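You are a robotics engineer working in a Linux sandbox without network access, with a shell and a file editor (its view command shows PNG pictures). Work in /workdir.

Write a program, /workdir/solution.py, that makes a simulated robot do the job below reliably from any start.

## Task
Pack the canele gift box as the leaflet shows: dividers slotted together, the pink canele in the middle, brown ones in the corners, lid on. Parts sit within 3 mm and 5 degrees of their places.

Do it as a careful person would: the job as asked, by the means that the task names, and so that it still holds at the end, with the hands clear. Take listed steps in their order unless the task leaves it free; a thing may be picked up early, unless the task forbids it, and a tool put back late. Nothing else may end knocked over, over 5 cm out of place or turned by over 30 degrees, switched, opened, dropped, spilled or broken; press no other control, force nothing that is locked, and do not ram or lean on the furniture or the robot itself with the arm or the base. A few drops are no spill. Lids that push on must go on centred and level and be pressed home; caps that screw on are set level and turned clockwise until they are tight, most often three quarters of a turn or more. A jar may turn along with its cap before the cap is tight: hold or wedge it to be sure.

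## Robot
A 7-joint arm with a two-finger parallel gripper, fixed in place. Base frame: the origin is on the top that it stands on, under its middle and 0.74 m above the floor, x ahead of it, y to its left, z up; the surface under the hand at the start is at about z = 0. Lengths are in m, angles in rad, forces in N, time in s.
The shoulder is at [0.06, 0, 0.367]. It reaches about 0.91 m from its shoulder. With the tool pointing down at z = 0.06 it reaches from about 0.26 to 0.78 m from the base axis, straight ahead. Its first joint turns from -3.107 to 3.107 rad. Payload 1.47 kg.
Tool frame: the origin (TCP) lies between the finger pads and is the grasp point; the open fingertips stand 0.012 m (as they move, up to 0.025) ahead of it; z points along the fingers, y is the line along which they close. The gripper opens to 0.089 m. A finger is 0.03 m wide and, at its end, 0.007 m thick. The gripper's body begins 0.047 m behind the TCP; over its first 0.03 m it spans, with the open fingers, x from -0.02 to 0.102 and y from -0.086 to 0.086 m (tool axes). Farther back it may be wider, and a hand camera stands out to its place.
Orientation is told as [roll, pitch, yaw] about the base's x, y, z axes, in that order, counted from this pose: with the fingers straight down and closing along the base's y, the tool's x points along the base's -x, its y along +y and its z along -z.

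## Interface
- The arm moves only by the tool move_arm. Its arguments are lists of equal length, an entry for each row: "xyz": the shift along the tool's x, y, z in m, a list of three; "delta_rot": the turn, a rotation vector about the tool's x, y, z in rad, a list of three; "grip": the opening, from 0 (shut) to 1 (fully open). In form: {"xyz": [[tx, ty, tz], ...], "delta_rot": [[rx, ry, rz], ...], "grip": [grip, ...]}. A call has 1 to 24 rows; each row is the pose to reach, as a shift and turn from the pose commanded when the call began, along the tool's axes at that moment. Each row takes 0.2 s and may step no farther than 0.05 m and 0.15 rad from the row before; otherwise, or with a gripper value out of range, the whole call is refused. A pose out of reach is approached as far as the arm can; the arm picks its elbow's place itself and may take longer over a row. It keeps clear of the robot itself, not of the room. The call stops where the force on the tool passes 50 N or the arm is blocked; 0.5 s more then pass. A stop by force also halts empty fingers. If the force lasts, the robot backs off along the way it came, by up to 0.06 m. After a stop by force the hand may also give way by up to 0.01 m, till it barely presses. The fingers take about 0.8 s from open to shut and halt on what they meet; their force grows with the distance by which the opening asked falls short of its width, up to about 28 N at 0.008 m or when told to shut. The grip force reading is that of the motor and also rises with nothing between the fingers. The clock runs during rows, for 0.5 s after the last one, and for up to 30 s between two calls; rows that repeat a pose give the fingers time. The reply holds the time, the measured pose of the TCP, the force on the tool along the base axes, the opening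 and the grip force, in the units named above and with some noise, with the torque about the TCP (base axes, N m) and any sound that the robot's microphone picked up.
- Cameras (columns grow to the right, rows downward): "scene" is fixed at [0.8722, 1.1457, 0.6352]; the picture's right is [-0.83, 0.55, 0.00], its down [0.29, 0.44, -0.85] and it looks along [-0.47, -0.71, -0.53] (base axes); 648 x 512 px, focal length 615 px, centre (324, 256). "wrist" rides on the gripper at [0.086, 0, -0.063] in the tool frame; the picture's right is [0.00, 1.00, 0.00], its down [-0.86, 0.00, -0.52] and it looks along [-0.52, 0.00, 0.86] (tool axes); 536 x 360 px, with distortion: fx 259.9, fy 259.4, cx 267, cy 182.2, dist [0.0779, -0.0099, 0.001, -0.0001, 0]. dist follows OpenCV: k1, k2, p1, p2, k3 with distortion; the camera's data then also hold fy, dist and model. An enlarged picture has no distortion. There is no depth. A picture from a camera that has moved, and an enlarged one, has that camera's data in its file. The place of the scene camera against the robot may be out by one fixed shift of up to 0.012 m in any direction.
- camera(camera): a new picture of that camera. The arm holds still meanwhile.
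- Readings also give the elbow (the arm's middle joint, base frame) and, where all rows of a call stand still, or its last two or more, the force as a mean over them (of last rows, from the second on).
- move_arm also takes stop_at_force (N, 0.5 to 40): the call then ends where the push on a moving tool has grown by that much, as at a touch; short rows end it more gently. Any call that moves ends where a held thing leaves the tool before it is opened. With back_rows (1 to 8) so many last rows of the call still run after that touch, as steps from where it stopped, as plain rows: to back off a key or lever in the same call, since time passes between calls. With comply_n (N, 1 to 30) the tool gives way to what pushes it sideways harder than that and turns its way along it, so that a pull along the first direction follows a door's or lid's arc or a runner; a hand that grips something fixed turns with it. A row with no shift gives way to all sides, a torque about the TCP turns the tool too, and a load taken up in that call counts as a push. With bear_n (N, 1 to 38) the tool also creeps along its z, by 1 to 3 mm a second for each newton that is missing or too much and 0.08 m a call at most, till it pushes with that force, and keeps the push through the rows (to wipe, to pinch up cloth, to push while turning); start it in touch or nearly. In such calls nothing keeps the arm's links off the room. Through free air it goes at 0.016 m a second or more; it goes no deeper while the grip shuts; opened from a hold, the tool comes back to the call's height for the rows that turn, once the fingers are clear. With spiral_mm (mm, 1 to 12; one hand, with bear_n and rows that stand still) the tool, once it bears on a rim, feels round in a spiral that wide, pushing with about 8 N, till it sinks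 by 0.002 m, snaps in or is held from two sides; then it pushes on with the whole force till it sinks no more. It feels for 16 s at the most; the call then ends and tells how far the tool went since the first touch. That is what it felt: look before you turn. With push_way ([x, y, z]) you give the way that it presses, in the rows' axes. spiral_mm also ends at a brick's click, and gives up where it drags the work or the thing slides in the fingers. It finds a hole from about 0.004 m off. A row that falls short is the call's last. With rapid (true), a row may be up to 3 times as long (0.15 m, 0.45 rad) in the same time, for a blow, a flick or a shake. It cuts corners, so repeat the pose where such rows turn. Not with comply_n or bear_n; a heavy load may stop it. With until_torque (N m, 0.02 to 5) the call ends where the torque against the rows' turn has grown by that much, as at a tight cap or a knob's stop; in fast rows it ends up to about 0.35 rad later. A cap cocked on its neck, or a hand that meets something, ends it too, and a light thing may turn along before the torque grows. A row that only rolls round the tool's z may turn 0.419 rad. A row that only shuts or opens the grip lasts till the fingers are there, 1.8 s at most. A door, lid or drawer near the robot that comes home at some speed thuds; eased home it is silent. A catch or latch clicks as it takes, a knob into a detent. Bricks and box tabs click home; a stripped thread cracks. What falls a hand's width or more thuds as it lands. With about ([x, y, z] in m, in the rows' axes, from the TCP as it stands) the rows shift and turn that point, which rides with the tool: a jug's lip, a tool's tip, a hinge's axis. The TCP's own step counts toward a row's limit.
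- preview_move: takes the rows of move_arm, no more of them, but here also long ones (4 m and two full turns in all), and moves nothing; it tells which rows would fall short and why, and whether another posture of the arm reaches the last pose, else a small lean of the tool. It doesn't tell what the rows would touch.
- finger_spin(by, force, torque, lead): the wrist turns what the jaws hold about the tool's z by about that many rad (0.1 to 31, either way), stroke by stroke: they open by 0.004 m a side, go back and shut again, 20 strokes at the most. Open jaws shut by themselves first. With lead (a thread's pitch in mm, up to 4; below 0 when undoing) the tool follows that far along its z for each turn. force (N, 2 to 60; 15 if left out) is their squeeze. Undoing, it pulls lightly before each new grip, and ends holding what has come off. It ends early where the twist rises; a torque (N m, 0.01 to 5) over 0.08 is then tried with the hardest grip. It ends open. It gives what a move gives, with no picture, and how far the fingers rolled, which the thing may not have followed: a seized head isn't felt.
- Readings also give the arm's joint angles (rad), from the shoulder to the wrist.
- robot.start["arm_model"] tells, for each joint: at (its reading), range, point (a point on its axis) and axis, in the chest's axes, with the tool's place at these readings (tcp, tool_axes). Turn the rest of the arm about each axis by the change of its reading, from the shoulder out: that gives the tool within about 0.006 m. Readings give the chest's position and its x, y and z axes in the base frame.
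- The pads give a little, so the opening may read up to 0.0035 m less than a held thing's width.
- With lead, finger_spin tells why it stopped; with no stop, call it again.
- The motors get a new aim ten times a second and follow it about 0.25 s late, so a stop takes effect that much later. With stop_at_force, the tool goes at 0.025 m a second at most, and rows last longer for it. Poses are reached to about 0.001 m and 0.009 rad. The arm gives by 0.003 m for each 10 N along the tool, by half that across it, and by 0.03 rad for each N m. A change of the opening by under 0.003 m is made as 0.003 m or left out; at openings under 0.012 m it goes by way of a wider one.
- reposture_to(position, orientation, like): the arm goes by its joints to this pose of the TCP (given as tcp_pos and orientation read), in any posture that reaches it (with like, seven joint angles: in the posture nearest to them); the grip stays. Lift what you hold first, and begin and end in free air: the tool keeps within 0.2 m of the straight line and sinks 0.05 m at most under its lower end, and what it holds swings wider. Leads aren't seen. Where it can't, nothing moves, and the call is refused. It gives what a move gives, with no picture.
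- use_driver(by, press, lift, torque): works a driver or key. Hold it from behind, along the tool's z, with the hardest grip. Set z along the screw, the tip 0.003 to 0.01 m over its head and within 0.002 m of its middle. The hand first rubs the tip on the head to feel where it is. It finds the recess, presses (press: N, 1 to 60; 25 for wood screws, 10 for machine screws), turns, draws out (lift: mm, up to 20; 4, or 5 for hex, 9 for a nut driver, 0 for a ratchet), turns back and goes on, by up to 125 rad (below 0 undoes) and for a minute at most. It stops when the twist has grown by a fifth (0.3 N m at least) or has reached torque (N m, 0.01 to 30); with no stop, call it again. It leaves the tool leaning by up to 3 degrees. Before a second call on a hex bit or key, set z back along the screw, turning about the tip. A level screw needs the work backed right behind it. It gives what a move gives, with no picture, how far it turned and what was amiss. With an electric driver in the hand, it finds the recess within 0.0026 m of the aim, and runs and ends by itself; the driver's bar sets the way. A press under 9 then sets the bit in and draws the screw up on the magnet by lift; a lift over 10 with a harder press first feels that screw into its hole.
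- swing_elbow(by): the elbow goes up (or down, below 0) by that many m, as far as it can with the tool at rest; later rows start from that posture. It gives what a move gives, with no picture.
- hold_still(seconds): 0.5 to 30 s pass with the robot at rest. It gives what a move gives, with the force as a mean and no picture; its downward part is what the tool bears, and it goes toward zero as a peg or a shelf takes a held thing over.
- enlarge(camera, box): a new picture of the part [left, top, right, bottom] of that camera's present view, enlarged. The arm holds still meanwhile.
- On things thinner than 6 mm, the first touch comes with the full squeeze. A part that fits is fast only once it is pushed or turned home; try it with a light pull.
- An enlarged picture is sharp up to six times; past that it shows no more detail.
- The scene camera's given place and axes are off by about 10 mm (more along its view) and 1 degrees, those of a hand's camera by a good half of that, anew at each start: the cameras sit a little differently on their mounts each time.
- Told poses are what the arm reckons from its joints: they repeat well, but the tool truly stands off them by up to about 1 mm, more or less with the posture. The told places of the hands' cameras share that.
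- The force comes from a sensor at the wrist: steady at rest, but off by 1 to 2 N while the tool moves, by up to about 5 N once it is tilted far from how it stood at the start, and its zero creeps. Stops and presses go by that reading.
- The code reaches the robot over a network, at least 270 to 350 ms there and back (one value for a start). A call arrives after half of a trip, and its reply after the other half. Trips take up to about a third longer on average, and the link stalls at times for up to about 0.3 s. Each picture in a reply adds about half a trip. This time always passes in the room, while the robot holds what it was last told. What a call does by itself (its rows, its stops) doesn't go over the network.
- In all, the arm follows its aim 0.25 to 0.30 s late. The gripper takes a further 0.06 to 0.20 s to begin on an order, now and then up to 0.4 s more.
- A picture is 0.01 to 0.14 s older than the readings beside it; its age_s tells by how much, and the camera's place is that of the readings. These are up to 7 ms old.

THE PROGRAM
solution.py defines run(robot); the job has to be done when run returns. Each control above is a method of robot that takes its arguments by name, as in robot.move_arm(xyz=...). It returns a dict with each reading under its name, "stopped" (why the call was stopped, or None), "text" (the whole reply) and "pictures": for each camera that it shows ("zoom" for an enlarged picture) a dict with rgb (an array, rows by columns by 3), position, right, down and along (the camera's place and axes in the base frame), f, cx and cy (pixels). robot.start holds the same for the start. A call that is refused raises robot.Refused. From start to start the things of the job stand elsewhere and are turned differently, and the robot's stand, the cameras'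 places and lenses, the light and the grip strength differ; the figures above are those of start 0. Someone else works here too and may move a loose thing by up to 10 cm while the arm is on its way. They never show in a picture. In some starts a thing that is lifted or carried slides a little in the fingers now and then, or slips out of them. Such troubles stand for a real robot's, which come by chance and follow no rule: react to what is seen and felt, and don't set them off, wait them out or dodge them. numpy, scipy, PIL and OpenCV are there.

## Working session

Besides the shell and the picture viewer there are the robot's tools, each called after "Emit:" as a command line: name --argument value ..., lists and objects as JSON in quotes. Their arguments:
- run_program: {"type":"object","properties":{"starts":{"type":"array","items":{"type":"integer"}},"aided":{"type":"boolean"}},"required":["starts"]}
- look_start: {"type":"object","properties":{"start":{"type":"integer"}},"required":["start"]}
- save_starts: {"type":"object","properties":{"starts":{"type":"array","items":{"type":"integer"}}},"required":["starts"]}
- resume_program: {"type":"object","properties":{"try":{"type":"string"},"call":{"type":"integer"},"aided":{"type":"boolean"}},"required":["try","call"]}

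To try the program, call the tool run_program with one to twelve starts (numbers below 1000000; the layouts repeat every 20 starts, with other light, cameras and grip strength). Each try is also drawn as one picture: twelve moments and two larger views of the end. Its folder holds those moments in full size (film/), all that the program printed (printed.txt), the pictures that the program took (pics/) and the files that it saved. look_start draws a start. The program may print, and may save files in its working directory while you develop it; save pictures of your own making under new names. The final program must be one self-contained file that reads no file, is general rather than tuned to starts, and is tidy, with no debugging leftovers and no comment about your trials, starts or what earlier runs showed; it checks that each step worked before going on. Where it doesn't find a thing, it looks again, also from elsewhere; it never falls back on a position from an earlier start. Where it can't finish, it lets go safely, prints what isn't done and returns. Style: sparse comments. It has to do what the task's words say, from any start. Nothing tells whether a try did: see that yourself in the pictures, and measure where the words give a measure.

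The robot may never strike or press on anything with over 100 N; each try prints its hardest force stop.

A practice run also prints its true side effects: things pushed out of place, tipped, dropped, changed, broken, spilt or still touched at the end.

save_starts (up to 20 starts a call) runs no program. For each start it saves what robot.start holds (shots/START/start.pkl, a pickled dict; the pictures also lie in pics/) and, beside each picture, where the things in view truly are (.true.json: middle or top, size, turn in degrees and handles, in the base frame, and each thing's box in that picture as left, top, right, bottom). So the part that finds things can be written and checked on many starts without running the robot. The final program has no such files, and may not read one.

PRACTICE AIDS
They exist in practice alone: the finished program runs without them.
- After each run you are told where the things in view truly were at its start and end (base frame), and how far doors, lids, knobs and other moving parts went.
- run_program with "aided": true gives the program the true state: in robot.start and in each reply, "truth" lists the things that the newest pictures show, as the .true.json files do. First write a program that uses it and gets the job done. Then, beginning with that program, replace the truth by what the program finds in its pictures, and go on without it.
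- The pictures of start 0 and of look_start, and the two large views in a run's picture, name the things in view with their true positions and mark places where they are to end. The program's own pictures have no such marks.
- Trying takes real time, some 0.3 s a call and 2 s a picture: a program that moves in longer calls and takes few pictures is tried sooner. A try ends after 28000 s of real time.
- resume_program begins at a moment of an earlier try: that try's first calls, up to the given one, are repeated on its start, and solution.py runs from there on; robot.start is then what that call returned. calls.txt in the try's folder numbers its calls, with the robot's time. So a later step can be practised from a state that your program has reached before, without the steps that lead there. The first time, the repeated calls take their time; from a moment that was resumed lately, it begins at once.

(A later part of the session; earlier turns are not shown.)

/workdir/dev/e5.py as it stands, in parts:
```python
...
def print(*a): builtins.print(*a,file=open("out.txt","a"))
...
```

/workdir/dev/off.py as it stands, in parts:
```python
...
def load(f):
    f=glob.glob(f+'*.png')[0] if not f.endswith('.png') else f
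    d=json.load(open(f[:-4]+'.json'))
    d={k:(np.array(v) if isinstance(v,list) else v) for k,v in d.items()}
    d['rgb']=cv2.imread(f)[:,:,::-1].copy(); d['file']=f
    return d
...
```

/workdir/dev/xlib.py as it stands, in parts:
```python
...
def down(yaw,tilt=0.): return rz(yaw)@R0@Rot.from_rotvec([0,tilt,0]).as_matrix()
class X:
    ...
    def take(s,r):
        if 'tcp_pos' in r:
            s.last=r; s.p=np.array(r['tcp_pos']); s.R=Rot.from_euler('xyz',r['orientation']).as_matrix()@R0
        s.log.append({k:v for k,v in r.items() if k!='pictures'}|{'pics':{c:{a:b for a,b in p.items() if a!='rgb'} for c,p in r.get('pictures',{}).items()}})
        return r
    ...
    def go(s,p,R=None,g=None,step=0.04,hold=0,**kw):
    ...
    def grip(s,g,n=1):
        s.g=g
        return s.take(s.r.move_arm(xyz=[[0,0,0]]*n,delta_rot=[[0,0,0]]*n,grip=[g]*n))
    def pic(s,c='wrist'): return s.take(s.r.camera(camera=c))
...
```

```bash
cd /workdir && cat runs/012_start1/out.txt | cut -c1-170 | sed -n 1,175p
```

```text
STEP get_bearings
   1 move t1 [202.8 307.5 360.4] F[0.0, 0.2, 0.0] w88.8/88.8 g0.1 q3=0.10  
   2 repo t5 [341.3 405.2 364.9] F[-0.4, 0.9, 0.0] w88.8/-1.0 g0.1 q3=0.08  
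   4 move t8 [410.2 398.2 335.4] F[-0.3, 0.6, 0.0] w88.8/88.8 g0.0 q3=0.01  
   6 move t13 [379.4 356.4 197.1] F[-0.2, 0.1, 0.1] w88.8/88.8 g0.1 q3=-0.23  
   7 move t15 [373.5 347.2 170. ] F[-0.2, -0.1, 0.0] w88.8/88.8 g0.1 q3=-0.28  
   9 move t19 [454.2 429.6 200.2] F[-0.1, 0.0, -0.1] w88.8/88.8 g0.1 q3=-0.01  
   11 move t24 [380.2 407.3 169.9] F[-0.1, 0.0, -0.2] w88.8/88.8 g0.1 q3=0.25  
   13 move t28 [435.7 406.3 110.5] F[-0.1, 0.2, -0.1] w88.8/88.8 g0.0 q3=-0.05  
   15 move t30 [427.5 336.1 110.6] F[-0.1, 0.2, -0.3] w88.8/88.8 g0.0 q3=-0.06  
  mount [ 1.  -2.7  0.9] [-5.8  1.4 -2.6] box [405.6 373.4 0.0 y-6.6 t0.0] leaflet [247.6 427.4 0.0 y0.9 t0.0] {'canele': array([0.402, 0.203, 0.01 ])}
STEP pack_divider white
   17 move t35 [390.5 528.6 246.5] F[-0.5, 1.2, 0.0] w88.8/88.8 g0.0 q3=0.19  
   19 move t39 [426.4 559.3  91.4] F[-0.3, 0.1, 0.0] w17.6/18.0 g0.1 q3=0.01  
     fit#20 fetch_divider div-white [410.8 557.9 10.0 y5.8 t0.0] d[-2.   0.6  0. ] m1.00 n52 doubt0.21 err [0.8 0.9 0. ] tyaw -174.0 ttilt 0
   21 move t41 [414.9 558.1  66.5] F[-0.2, -0.2, -0.4] w17.6/18.0 g0.1 q3=0.01  
   22 move t43 [414.9 558.2  47.5] F[0.0, 0.0, -0.1] w17.6/18.0 g0.0 q3=0.01 touch5 
   23 move t44 [415.  558.2  47.6] F[-0.1, 0.0, 0.2] w2.8/0.0 g24.6 q3=0.01  
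   24 move t46 [415.3 558.3  89.7] F[-0.2, 0.0, -0.1] w2.8/0.0 g24.8 q3=0.01  
   25 move t50 [381.2 400.6 104.1] F[-0.2, 0.0, 0.0] w2.8/0.0 g24.9 q3=0.25  
     fit#26 track_box box [405.7 373.4 0.0 y-6.5 t0.0] d[ 0.1 -0.   0. ] m1.00 n48 doubt0.09 err [0.7 0.4 0. ] tyaw 83.0 ttilt 0
     fit#27 divider_in_hand div-white [380.3 395.9 66.5 y83.7 t0.1] d[-0.5  0.3  0. ] m1.00 n19 doubt0.37 err [0.3 0.9 0.5] tyaw -96.0 ttilt 0
   28 move t53 [379.2 380.6  76.5] F[-0.2, 0.0, -0.1] w2.8/0.0 g24.5 q3=0.23  
   29 move t54 [379.1 380.7  78.7] F[-0.2, 0.1, -0.2] w2.8/0.0 g24.6 q3=0.23  
   30 move t59 [379.7 381.6  43.7] F[-0.1, 0.0, 0.3] w2.8/0.0 g25.0 q3=0.20 touch5 ("stopped in row 20: the force on the tool changed by as much as was asked; the command
   31 move t61 [379.7 381.5  43.7] F[-0.1, -0.1, 0.0] w12.8/13.0 g0.0 q3=0.20  
   32 move t62 [378.9 380.5  99.7] F[-0.2, 0.4, -0.1] w12.8/13.0 g0.1 q3=0.26  
   33 move t66 [347.2 380.8 191.2] F[0.5, -0.3, -0.6] w88.8/88.8 g0.1 q3=-0.15  
     fit#34 track_box box [406.1 373.7 0.0 y-6.7 t0.0] d[0.4 0.3 0. ] m1.00 n52 doubt0.07 err [ 0.1  0.7 -0. ] tyaw 83.0 ttilt 0
     fit#34 divider_sits div-white [379.4 376.9 6.0 y83.3 t0.0] d[ 0.  -0.7  0. ] m1.00 n52 doubt0.30 err [ 0.4  0.9 -0. ] tyaw -97.0 ttilt 0
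STEP pack_divider white
   35 move t69 [381.2 510.9 251.5] F[-0.2, 1.2, -0.1] w88.8/88.8 g0.0 q3=0.19  
   37 move t73 [429.9 526.2  91. ] F[-0.1, 0.1, 0.0] w18.0/18.0 g0.0 q3=-0.02  
     fit#38 fetch_divider div-white [414.1 523.6 10.0 y5.9 t0.0] d[-1.8 -0.7  0. ] m1.00 n52 doubt0.21 err [0.1 0.6 0. ] tyaw -174.0 ttilt 0
   39 move t75 [418.8 524.7  67.8] F[-0.2, 0.0, -0.1] w18.0/18.0 g0.0 q3=-0.01  
   40 move t78 [418.5 523.9  47.6] F[-0.2, 0.0, 0.2] w17.6/18.0 g0.0 q3=-0.01 touch5 
   41 move t80 [417.9 524.5  47.8] F[-0.5, -0.3, 2.1] w2.8/0.0 g25.0 q3=-0.02  
   42 move t82 [417.4 523.9  89.3] F[0.0, 0.1, 0.1] w2.8/0.0 g25.0 q3=-0.02  
   43 move t86 [435.  394.6 103.8] F[0.0, 0.3, 0.1] w2.8/0.0 g25.6 q3=0.26  
     fit#44 track_box box [405.9 373.6 0.0 y-6.7 t0.0] d[-0.2 -0.1  0. ] m1.00 n47 doubt0.08 err [-0.1  0.6  0. ] tyaw 83.0 ttilt 0
     fit#45 divider_in_hand div-white [434.4 390.5 66.0 y82.9 t0.1] d[-0.3  0.6  0. ] m1.00 n21 doubt0.29 err [0.4 0.5 0. ] tyaw -97.0 ttilt 0
   46 move t89 [433.1 373.9  76.2] F[-0.2, 0.2, 0.0] w2.8/0.0 g25.2 q3=0.24  
   47 move t90 [432.8 374.4  78.7] F[-0.3, 0.1, -0.1] w2.8/0.0 g25.0 q3=0.24  
   48 move t95 [433.8 374.8  43.6] F[-0.2, 0.2, 0.3] w2.8/0.0 g24.3 q3=0.21 touch5 ("stopped in row 19: the force on the tool changed by as much as was asked; the command
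   49 move t97 [433.8 374.8  43.6] F[-0.3, 0.1, 0.0] w12.8/13.0 g0.0 q3=0.21  
   50 move t98 [433.2 374.3 100.4] F[-0.2, 0.2, 0.1] w12.8/13.0 g0.0 q3=0.26  
   51 move t102 [346.8 381.  191.6] F[0.3, -0.4, -0.2] w88.8/88.8 g0.0 q3=-0.16  
     fit#52 track_box box [406.5 373.8 0.0 y-6.5 t0.0] d[0.6 0.2 0. ] m1.00 n52 doubt0.07 err [0.5 0.8 0. ] tyaw 84.0 ttilt 0
     fit#52 divider_sits div-white [433.8 370.8 6.0 y83.4 t0.0] d[ 0.1 -0.   0. ] m0.71 n37 doubt0.30 err [0.8 0.8 0. ] tyaw -97.0 ttilt 0
STEP pack_divider red
   53 move t105 [390.1 489.  254. ] F[-0.2, 1.1, -0.1] w88.8/88.8 g0.1 q3=0.14  
   55 move t110 [419.8 625.5  93.3] F[-0.1, 0.2, 0.1] w18.0/18.0 g0.0 q3=-0.03  
     fit#56 fetch_divider div-red [403.0 625.0 10.0 y5.8 t0.0] d[-2.3  0.2  0. ] m0.88 n46 doubt0.25 err [0. 1. 0.] tyaw -174.0 ttilt 0
   57 move t112 [407.3 625.7  66.8] F[-0.1, 0.1, 0.0] w18.0/18.0 g0.1 q3=-0.03  
   58 move t114 [407.4 625.6  46.8] F[-0.3, 0.2, 0.0] w18.0/18.0 g0.0 q3=-0.03 touch5 
   59 move t116 [407.4 625.7  47.1] F[-0.4, 0.1, 0.0] w2.8/0.0 g24.9 q3=-0.03  
   60 move t118 [407.2 625.4  89.8] F[-0.4, 0.2, -0.1] w2.8/0.0 g24.5 q3=-0.03  
   61 move t122 [428.1 343.6 102.8] F[-0.2, 0.3, 0.0] w2.8/0.0 g24.9 q3=-0.10  
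     fit#62 track_box box [406.3 373.6 0.0 y-6.5 t0.0] d[-0.2 -0.2  0. ] m1.00 n47 doubt0.08 err [0.3 0.6 0. ] tyaw 84.0 ttilt 0
     fit#63 divider_in_hand div-red [423.8 344.8 65.7 y-6.6 t0.2] d[ 0.1  0.8 -0. ] m1.00 n21 doubt0.30 err [-0.2  0.8  0.7] tyaw 173.0 ttilt 0
   64 move t124 [407.  345.3  75.6] F[-0.1, 0.0, 0.2] w2.8/0.0 g24.6 q3=-0.08  
   65 move t125 [407.1 345.4  78.1] F[-0.3, 0.0, 0.0] w2.8/0.0 g24.8 q3=-0.08  
   66 move t130 [407.3 345.8  43.3] F[-0.3, 0.2, 0.1] w2.8/0.0 g25.6 q3=-0.07 touch5 ("stopped in row 19: the force on the tool changed by as much as was asked; the comma
   67 move t132 [408.1 345.1  43.3] F[-0.3, -0.1, 0.0] w12.8/13.0 g0.1 q3=-0.07  
   68 move t133 [407.  345.   99.1] F[-0.4, 0.1, 0.1] w12.8/13.0 g0.1 q3=-0.09  
   69 move t135 [348.  380.5 191.3] F[0.2, -0.5, -0.5] w88.8/88.8 g0.0 q3=-0.33  
     fit#70 track_box box [406.7 373.1 0.0 y-6.6 t0.0] d[ 0.5 -0.5  0. ] m1.00 n52 doubt0.08 err [ 0.7  0.1 -0. ] tyaw 83.0 ttilt 0
     fit#70 divider_sits div-red [403.3 345.6 6.0 y-6.6 t0.0] d[-0.2 -0.2  0. ] m0.90 n47 doubt0.33 err [ 0.3 -0.4  0. ] tyaw 173.0 ttilt 0
STEP pack_divider red
   71 move t139 [364.1 551.7 244.7] F[-0.5, 1.4, -0.1] w88.8/88.8 g0.0 q3=0.15  
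   73 move t143 [423.1 594.4  93.4] F[-0.2, 0.3, 0.7] w18.0/18.0 g0.1 q3=-0.04  
     fit#74 fetch_divider div-red [406.6 591.3 10.0 y5.8 t0.0] d[-3.3 -0.4  0. ] m0.92 n48 doubt0.24 err [-0.4  0.3 -0. ] tyaw -174.0 ttilt 0
   75 move t145 [410.7 591.1  65.9] F[-0.3, -0.1, -0.3] w18.0/18.0 g0.0 q3=-0.04  
   76 move t147 [410.7 591.   46.7] F[-0.2, 0.2, -0.2] w18.0/18.0 g0.0 q3=-0.04 touch5 
   77 move t149 [410.6 590.9  46.7] F[-0.1, 0.3, -0.1] w2.8/0.0 g25.0 q3=-0.04  
   78 move t150 [410.6 590.8  88.9] F[-0.3, 0.0, -0.4] w2.8/0.0 g25.2 q3=-0.04  
   79 move t154 [433.6 397.1 102.7] F[-0.1, 0.1, 0.0] w2.8/0.0 g24.6 q3=-0.12  
     fit#80 track_box box [406.5 373.1 0.0 y-6.5 t0.0] d[-0.3 -0.1  0. ] m1.00 n47 doubt0.09 err [ 0.5  0.1 -0. ] tyaw 83.0 ttilt 0
     fit#81 divider_in_hand div-red [429.6 397.7 66.0 y-6.8 t0.1] d[-0.1 -0.8  0. ] m1.00 n19 doubt0.38 err [0.6 0.7 0. ] tyaw 173.0 ttilt 0
   82 move t156 [413.4 400.1  76.4] F[-0.1, 0.0, -0.2] w2.8/0.0 g24.8 q3=-0.11  
   83 move t157 [413.5 399.8  78.2] F[-0.2, 0.1, 0.0] w2.8/0.0 g24.9 q3=-0.11  
   84 move t162 [413.3 400.7  42.5] F[-0.3, -0.1, 0.5] w2.8/0.0 g24.8 q3=-0.10 touch5 ("stopped in row 20: the force on the tool changed by as much as was asked; the comm
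   85 move t164 [412.9 399.7  42.8] F[-0.2, 0.1, 0.1] w12.8/13.0 g0.1 q3=-0.10  
   86 move t166 [412.9 399.4  99.8] F[-0.2, -0.1, -0.2] w12.8/13.0 g0.1 q3=-0.12  
   87 move t167 [347.6 380.  191.2] F[0.7, -0.3, -0.5] w88.8/88.8 g0.1 q3=-0.41  
     fit#88 track_box box [406.8 374.0 0.0 y-6.4 t0.0] d[0.2 1.  0. ] m1.00 n52 doubt0.08 err [ 0.8  0.  -0. ] tyaw 84.0 ttilt 0
     fit#88 divider_sits div-red [409.6 401.0 6.0 y-6.2 t0.0] d[-0.2 -0.3  0. ] m0.92 n48 doubt0.32 err [ 0.6  1.  -0. ] tyaw 174.0 ttilt 0
STEP pack_canele pink
   89 move t170 [364.5 207.1 255.3] F[0.4, -0.1, -0.6] w88.8/88.8 g0.0 q3=-0.57  
   91 move t173 [475.1 207.1  95.1] F[-0.3, 0.0, 0.2] w43.2/43.0 g0.1 q3=-0.52  
     fit#92 fetch_canele can-pink [475.4 205.3 10.7 y0.0 t0.0] d[-0.2 -4.1  0.7] m0.97 n37 doubt0.39 err [0.4 0.3 0.2] tyaw -134.0 ttilt 0
     fit#92 fetch_canele can-pink [475.0 205.4 10.0 y0.0 t0.0] d[-0.5  0.1  0. ] m1.00 n38 doubt0.17 err [-0.   0.4 -0.5] tyaw -134.0 ttilt 0
   93 move t175 [475.2 205.6  77.4] F[-0.1, 0.1, 0.2] w43.2/43.0 g0.0 q3=-0.47  
   94 move t178 [475.3 205.4  61.4] F[-0.3, 0.2, 0.0] w43.2/43.0 g0.0 q3=-0.44 touch3 
   95 move t179 [475.2 205.4  61.3] F[-0.5, 0.1, 0.5] w30.8/32.0 g20.5 q3=-0.44  
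   96 move t180 [475.2 205.4  61.2] F[-0.2, 0.1, 0.1] w38.8/39.0 g0.1 q3=-0.44  
   97 move t182 [475.2 205.5  61.2] F[-0.2, 0.2, 0.1] w34.0/34.0 g0.1 q3=-0.44  
   98 move t183 [475.2 205.5  61.2] F[-0.2, 0.1, 0.0] w38.0/37.5 g0.0 q3=-0.44  
   99 move t185 [475.2 205.5  61.1] F[-0.2, 0.3, 0.2] w32.8/32.5 g0.0 q3=-0.44  
   100 move t187 [475.2 205.5  61.1] F[-0.3, 0.3, 0.1] w36.0/36.0 g0.0 q3=-0.43  
   101 move t188 [475.2 205.5  61.1] F[-0.3, 0.2, 0.2] w31.2/31.0 g1.4 q3=-0.43  
   102 move t190 [475.2 205.5  61. ] F[-0.3, 0.2, 0.1] w35.2/34.9 g0.2 q3=-0.43  
   103 move t191 [475.2 205.5  61.1] F[-0.4, 0.2, 0.5] w30.0/29.9 g14.9 q3=-0.43  
   104 move t193 [475.2 205.5  61.1] F[-0.3, 0.3, 0.1] w36.8/36.9 g0.1 q3=-0.43  
   105 move t194 [475.2 205.5  61. ] F[-0.3, 0.2, 0.2] w31.6/31.9 g0.1 q3=-0.43  
   106 move t196 [475.2 205.5  61. ] F[-0.2, 0.2, 0.2] w35.6/35.4 g0.0 q3=-0.43  
TROUBLE pack_canele the fingers missed the canele call 106
   107 move t197 [475.2 205.5  60.9] F[-0.4, 0.2, 0.1] w47.6/47.6 g0.1 q3=-0.43  
   108 move t199 [474.1 204.7 120.3] F[0.0, 0.2, 0.1] w47.6/47.6 g0.0 q3=-0.56  
STEP pack_canele pink
   109 move t200 [439.6 211.8 255.7] F[0.5, 0.0, -0.3] w88.8/88.8 g0.0 q3=-0.80  
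   111 move t203 [474.7 205.5  94.8] F[-0.4, 0.2, 0.2] w43.2/43.0 g0.0 q3=-0.54  
     fit#112 fetch_canele can-pink [468.5 206.2 2.2 y0.0 t0.0] d[-3.2 -1.2 -7.8] m0.87 n33 doubt0.58 err [-6.5  1.2 -8.3] tyaw -134.0 ttilt 0
     fit#112 fetch_canele can-pink [466.4 206.4 0.0 y0.0 t0.0] d[-2.1  0.2  0. ] m0.79 n30 doubt0.24 err [ -8.6   1.4 -10.5] tyaw -134.0 ttilt 0
   113 move t205 [466.1 205.9  66.5] F[-0.1, 0.4, 0.1] w43.2/43.0 g0.0 q3=-0.47  
   114 move t208 [466.8 206.7  50.7] F[0.1, 0.1, 0.1] w43.2/43.0 g0.1 q3=-0.43 touch3 
   115 move t210 [466.7 206.7  50.7] F[-0.1, 0.1, 0.0] w32.4/32.0 g0.1 q3=-0.43  
   116 move t211 [466.7 206.7  50.7] F[-0.1, 0.0, 0.1] w35.2/35.5 g0.1 q3=-0.43  
   117 move t213 [466.8 206.7  50.7] F[-0.1, 0.1, 0.1] w31.2/30.5 g1.0 q3=-0.43  
   118 move t214 [466.8 206.7  50.7] F[-0.2, 0.1, 0.1] w34.0/34.2 g0.1 q3=-0.43  
   119 move t216 [466.8 206.7  50.7] F[-0.1, 0.1, 0.2] w30.4/29.2 g3.2 q3=-0.43  
   120 move t218 [466.4 206.  110.6] F[0.0, 0.2, -0.1] w30.4/29.2 g3.7 q3=-0.59  
   121 move t221 [407.  373.9 111.8] F[0.0, 0.2, -0.1] w30.4/29.2 g3.7 q3=-0.52  
     fit#122 track_box box [406.4 373.7 0.0 y-6.3 t0.0] d[-0.3 -0.3  0. ] m0.94 n48 doubt0.08 err [ 0.4 -0.3  0. ] tyaw 84.0 ttilt 0
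     fit#123 canele_in_hand can-pink [409.2 374.2 66.2 y-0.0 t1.1] d[2.5 0.4 5.1] m0.61 n11 doubt0.79 err [-5.9  0.8 -5.3] tyaw -134.0 ttilt 0
   124 move t224 [406.6 373.4  88.4] F[-0.1, 0.2, -0.2] w30.4/29.2 g3.4 q3=-0.47  
   125 move t227 [407.  374.   61.5] F[-0.5, 0.1, 0.7] w30.4/29.2 g3.9 q3=-0.43 touch3 
   126 move t228 [406.7 373.6  57.2] F[-0.1, 0.3, 0.3] w30.4/29.2 g3.6 q3=-0.42  
   127 move t230 [406.7 373.5  57.1] F[0.1, 0.1, 0.2] w41.2/41.0 g0.0 q3=-0.42  
   128 move t232 [406.6 373.   74.5] F[-0.3, 0.2, 0.0] w41.2/41.0 g0.0 q3=-0.45  
   129 move t233 [406.5 373.2 100. ] F[0.0, 0.3, -0.2] w41.2/41.0 g0.0 q3=-0.48  
   130 move t234 [348.1 379.9 191.4] F[0.7, -0.5, -0.7] w88.4/88.8 g0.0 q3=-1.04  
     fit#131 track_box box [411.1 372.7 0.0 y-6.7 t0.0] d[ 4.8 -0.5  0. ] m1.00 n52 doubt0.07 err [0.1 0.7 0. ] tyaw 83.0 ttilt 0
     fit#131 canele_in_cell can-pink [406.9 371.4 6.0 y-6.7 t0.0] d[-4.  -1.8  0. ] m0.42 n10 doubt0.38 err [ 2.9 -0.6  1.5] tyaw -93.0 ttilt 94
STEP pack_canele green
   132 move t237 [438.5 209.3 256.1] F[0.2, -0.1, -0.5] w88.4/88.8 g0.1 q3=-1.23  
   134 move t240 [405.4 206.4  94.2] F[-0.2, 0.2, -0.1] w43.6/43.0 g0.1 q3=-2.13  
     fit#135 fetch_canele can-green [401.1 205.3 11.1 y0.0 t0.0] d[-0.6 -2.1  1.1] m0.97 n37 doubt0.43 err [1.1 0.3 0.6] tyaw 175.0 ttilt 0
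     fit#135 fetch_canele can-green [400.2 205.4 10.0 y0.0 t0.0] d[-0.8  0.1  0. ] m1.00 n38 doubt0.19 err [ 0.2  0.4 -0.5] tyaw 175.0 ttilt 0
   136 move t241 [400.3 205.4  77. ] F[0.1, 0.1, 0.1] w43.6/43.0 g0.0 q3=-2.20  
   137 move t244 [400.4 205.8  60.6] F[0.1, 0.1, 0.2] w43.6/43.0 g0.1 q3=-2.27 touch3 
   138 move t246 [400.3 205.7  60.6] F[0.1, 0.0, 0.7] w32.0/32.0 g14.0 q3=-2.26  
   139 move t247 [400.2 205.8  60.5] F[0.1, 0.1, 0.2] w38.4/39.0 g0.2 q3=-2.27  
   140 move t248 [400.2 205.8  60.5] F[0.0, 0.2, 0.3] w34.4/34.0 g0.0 q3=-2.27  
   141 move t250 [400.2 205.8  60.4] F[0.1, 0.2, 0.1] w37.6/37.5 g0.0 q3=-2.27  
   142 move t252 [400.2 205.8  60.5] F[0.1, 0.2, 0.2] w33.2/32.5 g1.6 q3=-2.27  
   143 move t253 [400.2 205.8  60.4] F[0.2, 0.3, 0.2] w36.0/36.5 g0.1 q3=-2.27  
   144 move t255 [400.2 205.8  60.4] F[-0.1, 0.1, 0.2] w32.8/31.5 g3.4 q3=-2.27  
   145 move t257 [400.4 205.5 110.6] F[-0.1, 0.3, -0.2] w32.8/31.5 g3.6 q3=-2.05  
   146 move t260 [417.6 427.5 111.2] F[0.0, 0.0, -0.1] w32.8/31.5 g3.6 q3=-1.92  
     fit#147 track_box box [411.2 372.4 0.0 y-6.6 t0.0] d[ 0.2 -0.3  0. ] m0.92 n46 doubt0.10 err [0.2 0.4 0. ] tyaw 83.0 ttilt 0
     fit#148 canele_in_hand can-green [416.8 427.8 58.4 y0.0 t2.7] d[-0.7  0.3 -2.4] m0.78 n18 doubt0.55 err [-0.8 -0.  -2.1] tyaw 175.0 ttilt 0
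   149 move t263 [417.9 427.3  88. ] F[0.1, 0.1, 0.0] w32.8/31.5 g3.7 q3=-1.92  
   150 move t266 [417.4 426.9  60.5] F[-0.2, 0.0, -0.2] w32.8/31.5 g3.4 q3=-1.92 touch3 
   151 move t268 [417.6 427.   56.8] F[0.0, 0.3, -0.1] w32.8/31.5 g4.0 q3=-1.93  
   152 move t270 [417.6 426.9  56.6] F[0.0, 0.4, 0.1] w41.2/41.0 g0.1 q3=-1.93  
   153 move t271 [417.1 426.8  75.2] F[0.2, 0.2, 0.1] w41.2/41.0 g0.1 q3=-1.90  
   154 move t273 [417.3 426.8 100.1] F[-0.1, 0.2, -0.1] w41.2/41.0 g0.0 q3=-1.86  
   155 move t274 [353.3 378.1 191.1] F[0.7, -0.2, -0.6] w88.8/88.8 g0.2 q3=-1.64  
     fit#156 track_box box [411.4 372.9 0.0 y-6.8 t0.0] d[0.1 0.5 0. ] m1.00 n52 doubt0.08 err [0.4 0.9 0. ] tyaw 83.0 ttilt 0
     fit#156 canele_in_cell can-green [418.8 428.5 6.0 y-6.8 t0.0] d[0.8 1.1 0. ] m0.92 n33 doubt0.23 err [ 1.8  1.5 -0.5] tyaw 175.0 ttilt 0
STEP pack_canele green
   157 move t277 [369.1 209.7 255.9] F[0.7, -0.4, -0.3] w88.8/88.8 g0.2 q3=-1.17  
   159 move t280 [399.4 127.1  94.4] F[0.0, 0.2, 0.0] w43.2/43.0 g0.0 q3=-1.72  
     fit#160 fetch_canele can-green [401.0 129.9 11.2 y0.0 t0.0] d[ 5.3 -1.5  1.2] m0.92 n35 doubt0.43 err [ 1.  -0.1  0.7] tyaw 158.0 ttilt 0
     fit#160 fetch_canele can-green [400.1 130.1 10.0 y0.0 t0.0] d[-0.9  0.2  0. ] m0.97 n37 doubt0.20 err [ 0.1  0.1 -0.5] tyaw 158.0 ttilt 0
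   161 move t281 [399.9 130.7  76.6] F[-0.1, 0.3, 0.1] w43.2/43.0 g0.0 q3=-1.78  
   162 move t284 [400.2 130.6  60.4] F[0.2, 0.4, 0.1] w43.2/43.0 g0.0 q3=-1.83 touch3 
   163 move t286 [400.2 130.6  60.5] F[0.2, 0.4, 0.0] w32.8/32.0 g1.3 q3=-1.83  
   164 move t288 [400.2 130.6  60.4] F[0.1, 0.3, 0.0] w35.6/35.9 g0.1 q3=-1.83  
   165 move t289 [400.2 130.6  60.5] F[0.2, 0.5, 0.1] w32.0/30.9 g3.0 q3=-1.83  
   166 move t291 [399.6 130.3 110.4] F[0.0, 0.3, -0.3] w32.0/30.9 g2.8 q3=-1.67  
   167 move t295 [465.7 366.7 111.4] F[-0.2, 0.2, -0.3] w32.0/30.9 g2.9 q3=-1.76  
     fit#168 track_box box [411.5 372.5 0.0 y-6.7 t0.0] d[ 0.2 -0.4  0. ] m1.00 n43 doubt0.14 err [ 0.5  0.5 -0. ] tyaw 83.0 ttilt 0
     fit#169 canele_in_hand can-green [464.4 367.0 58.5 y0.0 t4.2] d[-1.3  0.2 -2.4] m0.83 n20 doubt0.55 err [-0.5 -1.3 -2.1] tyaw 158.0 ttilt 0
```

View /workdir/start0/pics/000_scene.png

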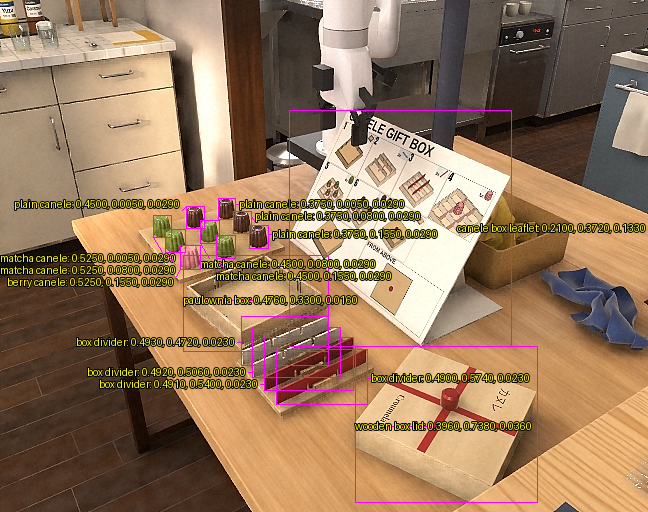

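```bash
cd /workdir && cat runs/012_start1/out.txt | cut -c1-130 | sed -n '176,500p' | grep -E "w(2[5-9]|3[0-9])\.[0-9]/|STEP|TROUBLE" | awk '{print $1,$3,$(NF-2),$(NF-1),$NF}' | grep -v "^fit" | uniq -f2 | head -90; ls shots | head -30; ls shots/0 pics | head -20; cat runs/012_start1/printed.txt | tail -20
```

```text
170 t297 w32.0/30.9 g3.3 q3=-1.81
171 t300 g3.4 q3=-1.85 touch3
172 t302 w32.0/30.9 g2.9 q3=-1.86
STEP green STEP pack_canele green
184 t320 w32.8/32.0 g0.9 q3=-1.78
185 t322 w35.6/35.7 g0.0 q3=-1.78
186 t324 w32.4/30.7 g4.3 q3=-1.78
187 t326 w32.4/30.7 g3.5 q3=-1.66
188 t330 w32.4/30.7 g3.3 q3=-1.66
191 t333 w32.4/30.7 g4.1 q3=-1.71
192 t336 g3.9 q3=-1.77 touch3
193 t337 w32.4/30.7 g4.4 q3=-1.77
STEP green STEP pack_canele green
205 t355 w32.8/32.0 g1.2 q3=-1.74
206 t357 w35.6/35.8 g0.0 q3=-1.74
207 t358 w32.0/30.8 g3.4 q3=-1.74
208 t360 w32.0/30.8 g3.8 q3=-1.61
209 t364 w32.0/30.8 g3.6 q3=-1.60
212 t367 w32.0/30.8 g3.1 q3=-1.66
213 t370 g4.0 q3=-1.72 touch3
214 t372 w32.0/30.8 g3.9 q3=-1.72
STEP brown STEP pack_canele brown
226 t392 w32.8/32.0 g1.3 q3=-1.76
227 t394 w35.6/35.9 g0.0 q3=-1.76
228 t395 w32.0/30.9 g3.7 q3=-1.76
229 t397 w32.4/30.9 g4.4 q3=-1.60
230 t401 w32.4/30.9 g3.9 q3=-1.55
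233 t404 w32.4/30.9 g4.2 q3=-1.59
234 t407 g3.4 q3=-1.63 touch3
235 t409 w32.4/30.9 g4.1 q3=-1.63
STEP brown STEP pack_canele brown
247 t426 w32.8/32.0 g1.8 q3=-1.79
248 t428 w35.6/36.1 g0.1 q3=-1.79
249 t430 w32.4/31.1 g3.5 q3=-1.79
250 t432 w32.4/31.1 g3.7 q3=-1.60
251 t436 w32.4/31.1 g3.4 q3=-1.55
254 t439 w32.4/31.1 g3.5 q3=-1.59
255 t442 g3.8 q3=-1.65 touch3
256 t443 w32.4/31.1 g3.7 q3=-1.64
STEP brown STEP pack_canele brown
268 t461 w32.0/32.0 g18.7 q3=-1.75
269 t462 w38.4/39.0 g0.0 q3=-1.75
270 t464 w33.6/34.0 g0.0 q3=-1.75
271 t465 w37.6/37.5 g0.1 q3=-1.75
272 t467 w32.4/32.5 g0.1 q3=-1.75
273 t468 w35.6/36.0 g0.1 q3=-1.75
274 t470 w32.0/31.0 g2.7 q3=-1.75
275 t472 w32.0/31.0 g2.4 q3=-1.59
276 t475 w32.0/31.0 g2.6 q3=-1.54
279 t478 w32.0/31.0 g2.0 q3=-1.59
280 t481 g2.2 q3=-1.64 touch3
281 t483 w32.0/31.0 g2.3 q3=-1.65
STEP brown STEP pack_canele brown
293 t502 left the tool;
294 t503 w35.6/35.9 g0.1 q3=-1.81
295 t505 w32.4/30.9 g3.7 q3=-1.81
296 t507 w32.4/30.9 g3.2 q3=-1.61
297 t511 w32.4/30.9 g3.5 q3=-1.55
300 t514 w32.4/30.9 g3.2 q3=-1.61
301 t516 g3.9 q3=-1.70 touch3
302 t518 w32.4/30.9 g3.4 q3=-1.70
STEP  STEP pack_lid STEP pack_lid
TROUBLE the reach call 324
STEP  STEP pack_lid STEP pack_lid
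TROUBLE the goal call 326
STEP  STEP pack_lid STEP pack_lid
TROUBLE the goal call 328
STEP  STEP pack_lid STEP pack_lid
TROUBLE the goal call 330
STEP  STEP pack_lid STEP pack_lid
TROUBLE the goal call 332
0
1
10
11
12
13
14
15
16
17
18
19
2
3
4
5
6
7
8
9
pics:

shots/0:
pics
start.pkl
T 106 pack_canele the fingers missed the canele
T 324 pack_lid the lid is out of reach
T 326 pack_lid the hand fell short of its goal
T 328 pack_lid the hand fell short of its goal
T 330 pack_lid the hand fell short of its goal
T 332 pack_lid the hand fell short of its goal
Stopped, as the hand fell short of its goal. Not done: the lid.
```

```bash
cd /workdir && cat runs/009_start1/solution.py | sed -n '45,140p'; cat runs/009_start1/printed.txt | cut -c1-150 | head -60; cat shots/1/*wrist*.true.json 2>/dev/null | head -c 600; ls shots/1 shots/1/*
```

```text
        return s.zoom([max(0,u-h*W/H),max(0,v-h),min(W,u+h*W/H),min(H,v+h)],c)
def run(robot):
    x=X(robot)
    tr=robot.start['truth']
    T={t['name']:t for t in tr}
    b=np.array([0.4058,0.3736,0]); by=np.radians(83.45-90)
    x.go([b[0],b[1],0.32])
    x.go([b[0],b[1],0.25],down(-1.5))
    R=down(np.radians(6.2)-np.pi)
    x.go([0.4147,0.5247,0.10],R,g=0.2)
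    x.go([0.4147,0.5247,0.047],R,step=0.02,stop_at_force=5); x.show('at div'); x.pic()
    x.grip(0); x.show('shut'); x.zoom([100,0,436,224])
    x.go([0.4147,0.5247,0.09],step=0.02); x.show('lift'); x.pic(); x.zoomat([0.45,0.52,0.06],0.12,'scene')
    Rb=rz(by); R=down(by-np.pi/2); P=b+Rb@[-0.0275,0,0]
    x.go(P+[0,0,0.09],R); x.go(P+[0,0,0.076],R); x.show('hover'); x.pic(); x.zoom([200,0,334,90]); x.zoomat(P+[0,0,0.04],0.09,'scene')
    for z in (0.069,0.066,0.063,0.06,0.05,0.044,0.040):
        x.go(P+[0,0,z],step=0.003,stop_at_force=6,hold=2); x.show('in')
    x.grip(0.15); x.show('open'); x.go(P+[0,0,0.10]); x.pic()
    cs=[t for t in tr if t['name'].endswith('canele')]
    R=down(-np.pi)
    for t,ws in ((cs[8],(0.039,0.036,0.033,0.030)),(cs[7],(0.037,0.034,0.031,0.028)),(cs[5],(0.038,0.035,0.032)),(cs[4],(0.0,))):
        c=np.array(t['centre'][:2])+[0.0005,0.0005]
        x.go(np.r_[c,0.10],R,g=0.55)
        x.go(np.r_[c,0.057],R,step=0.02); x.show(t['name']+str(c))
        for w in ws:
            x.grip(w/0.0888); x.show('  w %.3f'%w)
        x.go(np.r_[c,0.08],step=0.01,hold=3); x.show('  lifted'); x.pic()
        x.go(np.r_[c,0.055],step=0.005,stop_at_force=3); x.show('  down')
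        x.grip(0.55); x.go(np.r_[c,0.10]); x.zoomat(np.r_[c,0.03],0.03)
    x.save()
at div 11.6 [0.4148, 0.5244, 0.047] [0.0, -0.002, -3.032] F [-0.2, -0.1, 0.0] w 0.0176 0.0 None 
shut 13.8 [0.4146, 0.5246, 0.0472] [-0.002, -0.002, -3.032] F [-0.2, -0.1, 0.1] w 0.0028 24.9 None ['mean force: [-0.17, -0.1, 0.0]']
lift 16.0 [0.4145, 0.5244, 0.09] [0.0, -0.002, -3.032] F [-0.3, 0.0, -0.1] w 0.0028 25.2 None 
hover 21.4 [0.3787, 0.3766, 0.0762] [0.002, 0.0, -1.688] F [-0.2, -0.3, 0.1] w 0.0028 25.1 None 
in 25.3 [0.3786, 0.3765, 0.0692] [0.002, 0.0, -1.688] F [0.0, 0.1, 0.1] w 0.0028 24.8 None ['mean force: [-0.03, 0.21, 0.02]']
in 27.1 [0.3779, 0.3768, 0.0661] [0.002, 0.0, -1.688] F [0.0, 0.1, 0.0] w 0.0028 25.1 None ['mean force: [0.01, -0.01, -0.02]']
in 28.9 [0.3788, 0.3774, 0.0633] [0.002, 0.0, -1.688] F [-0.2, 0.1, 0.1] w 0.0028 24.5 None ['mean force: [-0.18, 0.14, 0.11]']
in 30.7 [0.3784, 0.3767, 0.0602] [0.002, 0.0, -1.688] F [-0.2, 0.1, -0.1] w 0.0028 25.2 None ['mean force: [-0.11, 0.18, -0.12]']
in 32.9 [0.3782, 0.3765, 0.0493] [0.002, 0.0, -1.688] F [0.0, 0.2, 0.1] w 0.0028 24.6 None ['mean force: [-0.03, 0.21, 0.03]']
in 34.6 [0.3785, 0.3769, 0.044] [0.002, 0.0, -1.688] F [-0.1, 0.3, 0.0] w 0.0028 24.3 None ['mean force: [-0.07, 0.22, -0.03]']
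in 36.2 [0.3792, 0.3778, 0.0432] [0.002, 0.0, -1.688] F [-0.4, -0.1, 0.6] w 0.0028 25.3 stopped in row 3: the force on the tool changed by as much as 
open 37.6 [0.3792, 0.3777, 0.0431] [0.002, 0.0, -1.688] F [-0.2, 0.0, 0.0] w 0.0128 0.0 None ['mean force: [-0.28, -0.02, 0.02]']
berry canele[0.4755 0.2055] 44.4 [0.4758, 0.2059, 0.0574] [-0.004, -0.002, -3.137] F [-0.2, 0.1, 0.1] w 0.0488 0.1 None 
  w 0.039 46.0 [0.4755, 0.2058, 0.0575] [-0.004, 0.0, 3.138] F [-0.3, -0.1, 0.0] w 0.0388 0.1 None ['mean force: [-0.32, -0.01, 0.02]']
  w 0.036 47.7 [0.4755, 0.2058, 0.0575] [-0.004, 0.0, 3.138] F [-0.4, -0.1, 0.0] w 0.036 0.1 None ['mean force: [-0.35, -0.02, 0.01]']
  w 0.033 49.6 [0.4755, 0.2058, 0.0575] [-0.004, 0.0, 3.138] F [-0.3, 0.0, 0.0] w 0.0332 0.2 None ['mean force: [-0.33, -0.05, 0.04]']
  w 0.030 50.9 [0.4755, 0.2058, 0.0575] [-0.004, 0.0, 3.138] F [-0.4, 0.0, 0.2] w 0.0316 5.9 None ['mean force: [-0.35, -0.05, 0.18]']
  lifted 53.1 [0.4755, 0.2056, 0.08] [-0.004, 0.0, 3.138] F [-0.1, -0.1, -0.4] w 0.0316 5.5 None ['mean force: [-0.11, 0.0, -0.23]']
  down 56.1 [0.4763, 0.2054, 0.0572] [-0.004, 0.0, 3.138] F [-0.4, 0.0, 0.4] w 0.0316 5.7 stopped in row 6: the force on the tool changed by as much a
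matcha canele[0.4755 0.1305] 62.8 [0.475, 0.1308, 0.0568] [0.005, -0.003, -3.136] F [-0.1, 0.1, 0.1] w 0.0492 0.2 None 
  w 0.037 64.2 [0.4747, 0.1307, 0.0567] [0.005, -0.003, -3.136] F [-0.2, 0.1, 0.2] w 0.0372 0.1 None ['mean force: [-0.19, 0.12, 0.16]']
  w 0.034 66.1 [0.4747, 0.1307, 0.0567] [0.005, -0.003, -3.136] F [-0.2, 0.1, 0.2] w 0.034 0.4 None ['mean force: [-0.17, 0.1, 0.23]']
  w 0.031 67.5 [0.4747, 0.1307, 0.0568] [0.005, -0.003, -3.136] F [-0.2, 0.1, 0.5] w 0.0328 6.0 None ['mean force: [-0.21, 0.11, 0.41]']
  w 0.028 68.8 [0.4747, 0.1307, 0.0569] [0.005, -0.003, -3.136] F [-0.2, 0.2, 0.4] w 0.032 13.8 None ['mean force: [-0.2, 0.13, 0.45]']
  lifted 71.0 [0.4754, 0.1304, 0.0806] [0.005, -0.002, -3.138] F [-0.1, 0.0, -0.2] w 0.032 13.8 None ['mean force: [-0.15, -0.07, -0.25]']
  down 74.0 [0.4761, 0.1301, 0.0569] [0.005, -0.002, -3.138] F [-0.2, 0.3, 0.2] w 0.032 13.5 stopped in row 6: the force on the tool changed by as muc
matcha canele[0.4005 0.2055] 80.8 [0.3999, 0.206, 0.0567] [0.0, 0.002, 3.136] F [-0.1, -0.1, 0.0] w 0.0492 0.0 None 
  w 0.038 82.4 [0.3999, 0.2061, 0.0567] [0.0, 0.002, 3.136] F [-0.1, 0.2, 0.0] w 0.038 0.0 None ['mean force: [-0.04, 0.06, 0.02]']
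  w 0.035 84.1 [0.3999, 0.2061, 0.0567] [0.0, 0.002, 3.138] F [0.1, 0.1, 0.0] w 0.0352 0.1 None ['mean force: [-0.02, 0.07, 0.03]']
  w 0.032 85.8 [0.3998, 0.2061, 0.0566] [0.0, 0.002, 3.138] F [-0.1, 0.1, 0.0] w 0.032 0.0 None ['mean force: [-0.03, 0.07, 0.03]']
  lifted 88.0 [0.4, 0.206, 0.0797] [0.0, 0.002, 3.138] F [-0.2, -0.1, 0.0] w 0.032 0.0 None ['mean force: [-0.23, -0.19, 0.04]']
  down 90.5 [0.4005, 0.206, 0.0546] [0.0, 0.002, 3.136] F [-0.2, 0.0, 0.0] w 0.032 0.1 None 
matcha canele[0.4005 0.1305] 97.3 [0.401, 0.1304, 0.0566] [-0.003, -0.004, -3.14] F [0.0, 0.2, 0.2] w 0.0492 0.1 None 
  w 0.000 98.9 [0.401, 0.1305, 0.0567] [-0.003, -0.004, -3.14] F [-0.4, 0.1, 0.7] w 0.0288 27.9 None ['mean force: [-0.25, 0.14, 0.43]']
  lifted 101.1 [0.4002, 0.1307, 0.0799] [-0.003, -0.004, -3.14] F [-0.2, 0.2, -0.4] w 0.0276 27.8 None ['mean force: [-0.32, 0.12, -0.22]']
  down 104.0 [0.4008, 0.1311, 0.0566] [-0.003, -0.004, -3.14] F [-0.1, -0.1, 0.4] w 0.0276 28.2 stopped in row 5: the force on the tool changed by as 
shots/1/start.pkl

shots/1:
pics
start.pkl

shots/1/pics:
000_scene.json
000_scene.png
000_scene.true.json
000_wrist.json
000_wrist.png
000_wrist.true.json
```

```bash
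cd /workdir && cat > dev/exp_grip.py <<'EOF'
def run(robot):
    x=X(robot)
    out=open('out.txt','w')
    x.go([0.35,0.2,0.33]); r=x.pic('scene')
    tr={tuple(t['centre']):t for t in robot.start['truth']+r['truth']}
    cs=[t for t in tr.values() if t['name'].endswith('canele') and t['tilt']<3]
    R=down(-np.pi/2); x.go([0.42,0.15,0.25],R); R=down(-np.pi+0.001); x.go([0.42,0.15,0.2],R)
    def g(w,n=1):
        t=x.last['clock']; x.grip(w/88.8,n); r=x.last
        return '%.1f/%.1fN(%.1fs%s)'%(r['grip_width']*1000,r['grip_force'],r['clock']-t,' S' if r['stopped'] else '')
    def h():
        x.take(robot.hold_still(seconds=1.0)); r=x.last
        return '%.1f/%.1fN'%(r['grip_width']*1000,r['grip_force'])
    for i,t in enumerate(cs):
        c=np.array(t['centre'][:2])+[0.0004,0.0004]; z=t['centre'][2]-0.0185+0.0505
        x.go(np.r_[c,0.10],R,g=43/88.8)
        x.go(np.r_[c,z],R,step=0.02)
        print(t['name'],t['yaw'],file=out)
        mode=i%3
        for w in (33.0,32.5,32.0,31.5,31.0,31.0,30.5,32.0):
            pre=(43,w+3.3,w+6)[mode]
            g(43)
            if pre!=43: g(pre)
            print('  %.1f->%.1f'%(pre,w),g(w),h(),file=out,flush=True)
        g(43); x.go(np.r_[c,0.10])
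EOF
cat dev/xlib.py dev/exp_grip.py > solution.py; python - <<'EOF'
import json,glob
for s in (0,1,3):
    t=json.load(open(f'/workdir/shots/{s}/pics/000_scene.true.json'))
    print(s,type(t), (t if isinstance(t,list) else t[list(t)[0]])[0] if True else '')
EOF
```

```text
Traceback (most recent call last):
  File "<stdin>", line 4, in <module>
TypeError: 'float' object is not subscriptable
```

Emit:
run_program --starts '[1]' --aided true

```text
start 1: the program ran to its end; ended at 488 s after 304 calls; force stops 0; side effects: bite berry broken; picture: runs/013_start1/film.png
truly, at the start (base frame, m): paulownia box middle [0.405, 0.373, 0.016], turned 83.0 degrees; box divider middle [0.414, 0.524, 0.023], turned -174.0 degrees; box divider middle [0.41, 0.557, 0.023], turned -174.0 degrees; box divider middle [0.407, 0.591, 0.023], turned -174.0 degrees; box divider middle [0.403, 0.625, 0.023], turned -174.0 degrees; plain canele middle [0.33, 0.045, 0.029], turned 21.0 degrees; plain canele middle [0.325, 0.13, 0.029], turned 107.0 degrees; plain canele middle [0.325, 0.205, 0.029], turned 124.0 degrees; plain canele middle [0.4, 0.055, 0.029], turned 141.0 degrees; matcha canele middle [0.4, 0.13, 0.029], turned 158.0 degrees; matcha canele middle [0.4, 0.205, 0.029], turned 175.0 degrees; matcha canele middle [0.475, 0.055, 0.029], turned -168.0 degrees; matcha canele middle [0.475, 0.13, 0.029], turned -151.0 degrees; berry canele middle [0.475, 0.205, 0.029], turned -134.0 degrees; wooden box lid middle [0.396, 0.768, 0.036], turned 178.0 degrees; canele box leaflet middle [0.158, 0.382, 0.133], turned 89.0 degrees
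truly, at the end (base frame, m): paulownia box middle [0.405, 0.373, 0.016], turned 83.0 degrees; box divider middle [0.414, 0.524, 0.023], turned -174.0 degrees; box divider middle [0.41, 0.557, 0.023], turned -174.0 degrees; box divider middle [0.407, 0.591, 0.023], turned -174.0 degrees; box divider middle [0.403, 0.625, 0.023], turned -174.0 degrees; plain canele middle [0.33, 0.045, 0.029], turned 21.0 degrees; plain canele middle [0.325, 0.13, 0.029], turned 107.0 degrees; plain canele middle [0.325, 0.205, 0.029], turned 124.0 degrees; plain canele middle [0.4, 0.055, 0.029], turned 141.0 degrees; matcha canele middle [0.4, 0.13, 0.029], turned 158.0 degrees; matcha canele middle [0.4, 0.205, 0.029], turned 175.0 degrees; matcha canele middle [0.475, 0.056, 0.029], turned -168.0 degrees; matcha canele middle [0.475, 0.13, 0.029], turned -151.0 degrees; berry canele middle [0.475, 0.205, 0.029], turned -135.0 degrees; wooden box lid middle [0.396, 0.768, 0.036], turned 178.0 degrees; canele board middle [0.4, 0.13, 0.005], turned 90.0 degrees
```

```bash
cd /workdir; cat runs/013_start1/out.txt
```

```text
plain canele 21.0
  43.0->33.0 33.2/0.1N(1.6s) 33.2/0.1N
  43.0->32.5 32.8/1.2N(1.6s) 32.8/1.2N
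  43.0->32.0 32.8/2.1N(1.4s) 32.8/1.9N
  43.0->31.5 32.4/2.1N(1.5s) 32.4/1.9N
  43.0->31.0 31.2/18.1N(2.3s) 32.0/2.6N
  43.0->31.0 32.0/2.3N(1.5s) 32.0/2.7N
  43.0->30.5 32.0/2.7N(1.4s) 32.0/2.5N
  43.0->32.0 32.4/0.0N(1.6s) 32.4/0.8N
plain canele 107.0
  36.3->33.0 32.8/0.5N(1.7s) 32.8/0.5N
  35.8->32.5 32.8/0.5N(1.8s) 32.8/0.4N
  35.3->32.0 32.4/2.0N(1.7s) 32.4/1.0N
  34.8->31.5 32.0/2.1N(1.4s) 32.0/2.8N
  34.3->31.0 32.0/2.5N(1.7s) 32.0/2.8N
  34.3->31.0 32.0/2.5N(1.7s) 32.0/2.9N
  33.8->30.5 31.6/4.2N(1.7s) 31.6/4.7N
  35.3->32.0 32.8/1.0N(1.8s) 32.8/1.0N
plain canele 124.0
  39.0->33.0 33.2/1.2N(1.3s) 33.2/1.1N
  38.5->32.5 33.2/2.2N(1.4s) 33.2/1.9N
  38.0->32.0 32.8/2.2N(1.4s) 32.8/1.9N
  37.5->31.5 32.8/2.8N(1.3s) 32.8/3.0N
  37.0->31.0 32.8/4.0N(1.4s) 32.8/4.3N
  37.0->31.0 32.8/3.1N(1.4s) 32.8/3.6N
  36.5->30.5 32.4/4.7N(1.5s) 32.4/4.4N
  38.0->32.0 33.2/2.1N(1.5s) 33.2/2.3N
plain canele 141.0
  43.0->33.0 33.2/0.6N(1.4s) 33.2/0.2N
  43.0->32.5 33.2/0.6N(1.6s) 33.2/0.2N
  43.0->32.0 30.8/21.0N(1.3s) 32.0/0.0N
  43.0->31.5 31.6/1.1N(1.5s) 31.6/0.8N
  43.0->31.0 31.6/1.7N(1.4s) 31.6/1.8N
  43.0->31.0 30.0/21.5N(1.4s) 31.2/0.9N
  43.0->30.5 31.2/1.6N(1.5s) 31.2/1.5N
  43.0->32.0 32.0/0.1N(1.6s) 32.0/0.0N
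matcha canele 158.0
  36.3->33.0 33.2/0.8N(1.7s) 33.2/1.0N
  35.8->32.5 32.8/1.4N(1.9s) 32.8/1.9N
  35.3->32.0 32.8/1.9N(1.7s) 32.8/2.8N
  34.8->31.5 32.8/2.1N(1.9s) 32.8/2.1N
  34.3->31.0 32.4/2.7N(1.8s) 32.4/3.9N
  34.3->31.0 32.4/4.3N(1.7s) 32.4/4.4N
  33.8->30.5 32.4/4.5N(1.8s) 32.4/5.0N
  35.3->32.0 32.8/2.0N(1.7s) 32.8/2.4N
matcha canele 175.0
  39.0->33.0 33.6/0.1N(1.8s) 33.6/0.1N
  38.5->32.5 33.2/0.7N(1.3s) 33.2/1.7N
  38.0->32.0 32.8/1.9N(1.3s) 32.8/2.0N
  37.5->31.5 32.8/4.0N(2.1s S) 32.8/3.6N
  37.0->31.0 32.4/4.6N(1.7s) 32.4/4.4N
  37.0->31.0 32.8/3.5N(1.4s) 32.8/3.6N
  36.5->30.5 32.4/4.4N(1.4s) 32.4/4.7N
  38.0->32.0 32.8/2.0N(1.6s) 32.8/2.5N
matcha canele -168.0
  43.0->33.0 32.8/0.2N(1.6s) 32.8/0.4N
  43.0->32.5 32.8/0.8N(1.4s) 32.8/0.3N
  43.0->32.0 32.4/1.5N(1.4s) 32.4/0.9N
  43.0->31.5 32.4/2.1N(1.3s) 32.4/2.3N
  43.0->31.0 31.6/9.4N(1.4s) 32.4/2.5N
  43.0->31.0 32.4/2.9N(1.5s) 32.4/3.3N
  43.0->30.5 32.0/4.3N(1.6s) 32.0/4.2N
  43.0->32.0 32.4/1.8N(1.6s) 32.4/1.6N
matcha canele -151.0
  36.3->33.0 33.6/0.0N(1.7s) 33.6/0.6N
  35.8->32.5 33.2/1.4N(1.7s) 33.2/1.5N
  35.3->32.0 33.2/2.4N(2.0s) 33.2/2.4N
  34.8->31.5 31.6/24.1N(1.7s) 32.0/2.9N
  34.3->31.0 32.0/2.3N(1.8s) 32.0/2.8N
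  34.3->31.0 32.0/2.2N(1.2s) 32.0/2.4N
  33.8->30.5 35.6/0.1N(1.8s) 31.6/0.6N
  35.3->32.0 32.4/0.0N(1.7s) 32.4/0.1N
berry canele -134.0
  39.0->33.0 33.2/0.1N(1.3s) 33.2/0.0N
  38.5->32.5 32.8/0.4N(1.4s) 32.8/1.6N
  38.0->32.0 32.0/0.8N(1.6s) 32.0/0.6N
  37.5->31.5 32.4/0.9N(1.3s) 32.4/0.9N
  37.0->31.0 28.8/20.9N(1.7s) 30.8/0.1N
  37.0->31.0 30.8/0.2N(1.4s) 30.8/0.0N
  36.5->30.5 30.8/0.1N(1.3s) 30.8/0.1N
  38.0->32.0 31.6/0.0N(1.3s) 31.6/0.1N
```

```bash
cd /workdir && cat > dev/exp_grip2.py <<'EOF'
def run(robot):
    out=open('out.txt','w')
    last=[robot.start]
    def call(grips,dz=0.0,**kw):
        n=len(grips); t=last[0]['clock']
        r=last[0]=robot.move_arm(xyz=[[0,0,dz*(i+1)/n] for i in range(n)],delta_rot=[[0,0,0]]*n,grip=[g/88.8 for g in grips],**kw)
        return (round(r['grip_width']*1000,1),r['grip_force'],round(r['clock']-t,1),r['stopped'] or '')
    def hold():
        r=last[0]=robot.hold_still(seconds=0.5); return (round(r['grip_width']*1000,1),r['grip_force'])
    V={'still1':([32],0),'move1':([32],0.002),'still3':([32]*3,0),'move3':([32]*3,0.003),'ramp':(list(np.linspace(42,32,11)),0)}
    for name,(g,dz) in V.items():
        for i in range(28):
            a=call([43],-dz); b=call(g,dz); c=hold()
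            print(name,a,b,c,file=out,flush=True)
EOF
cat dev/xlib.py dev/exp_grip2.py > solution.py
```

```text
(no output)
```

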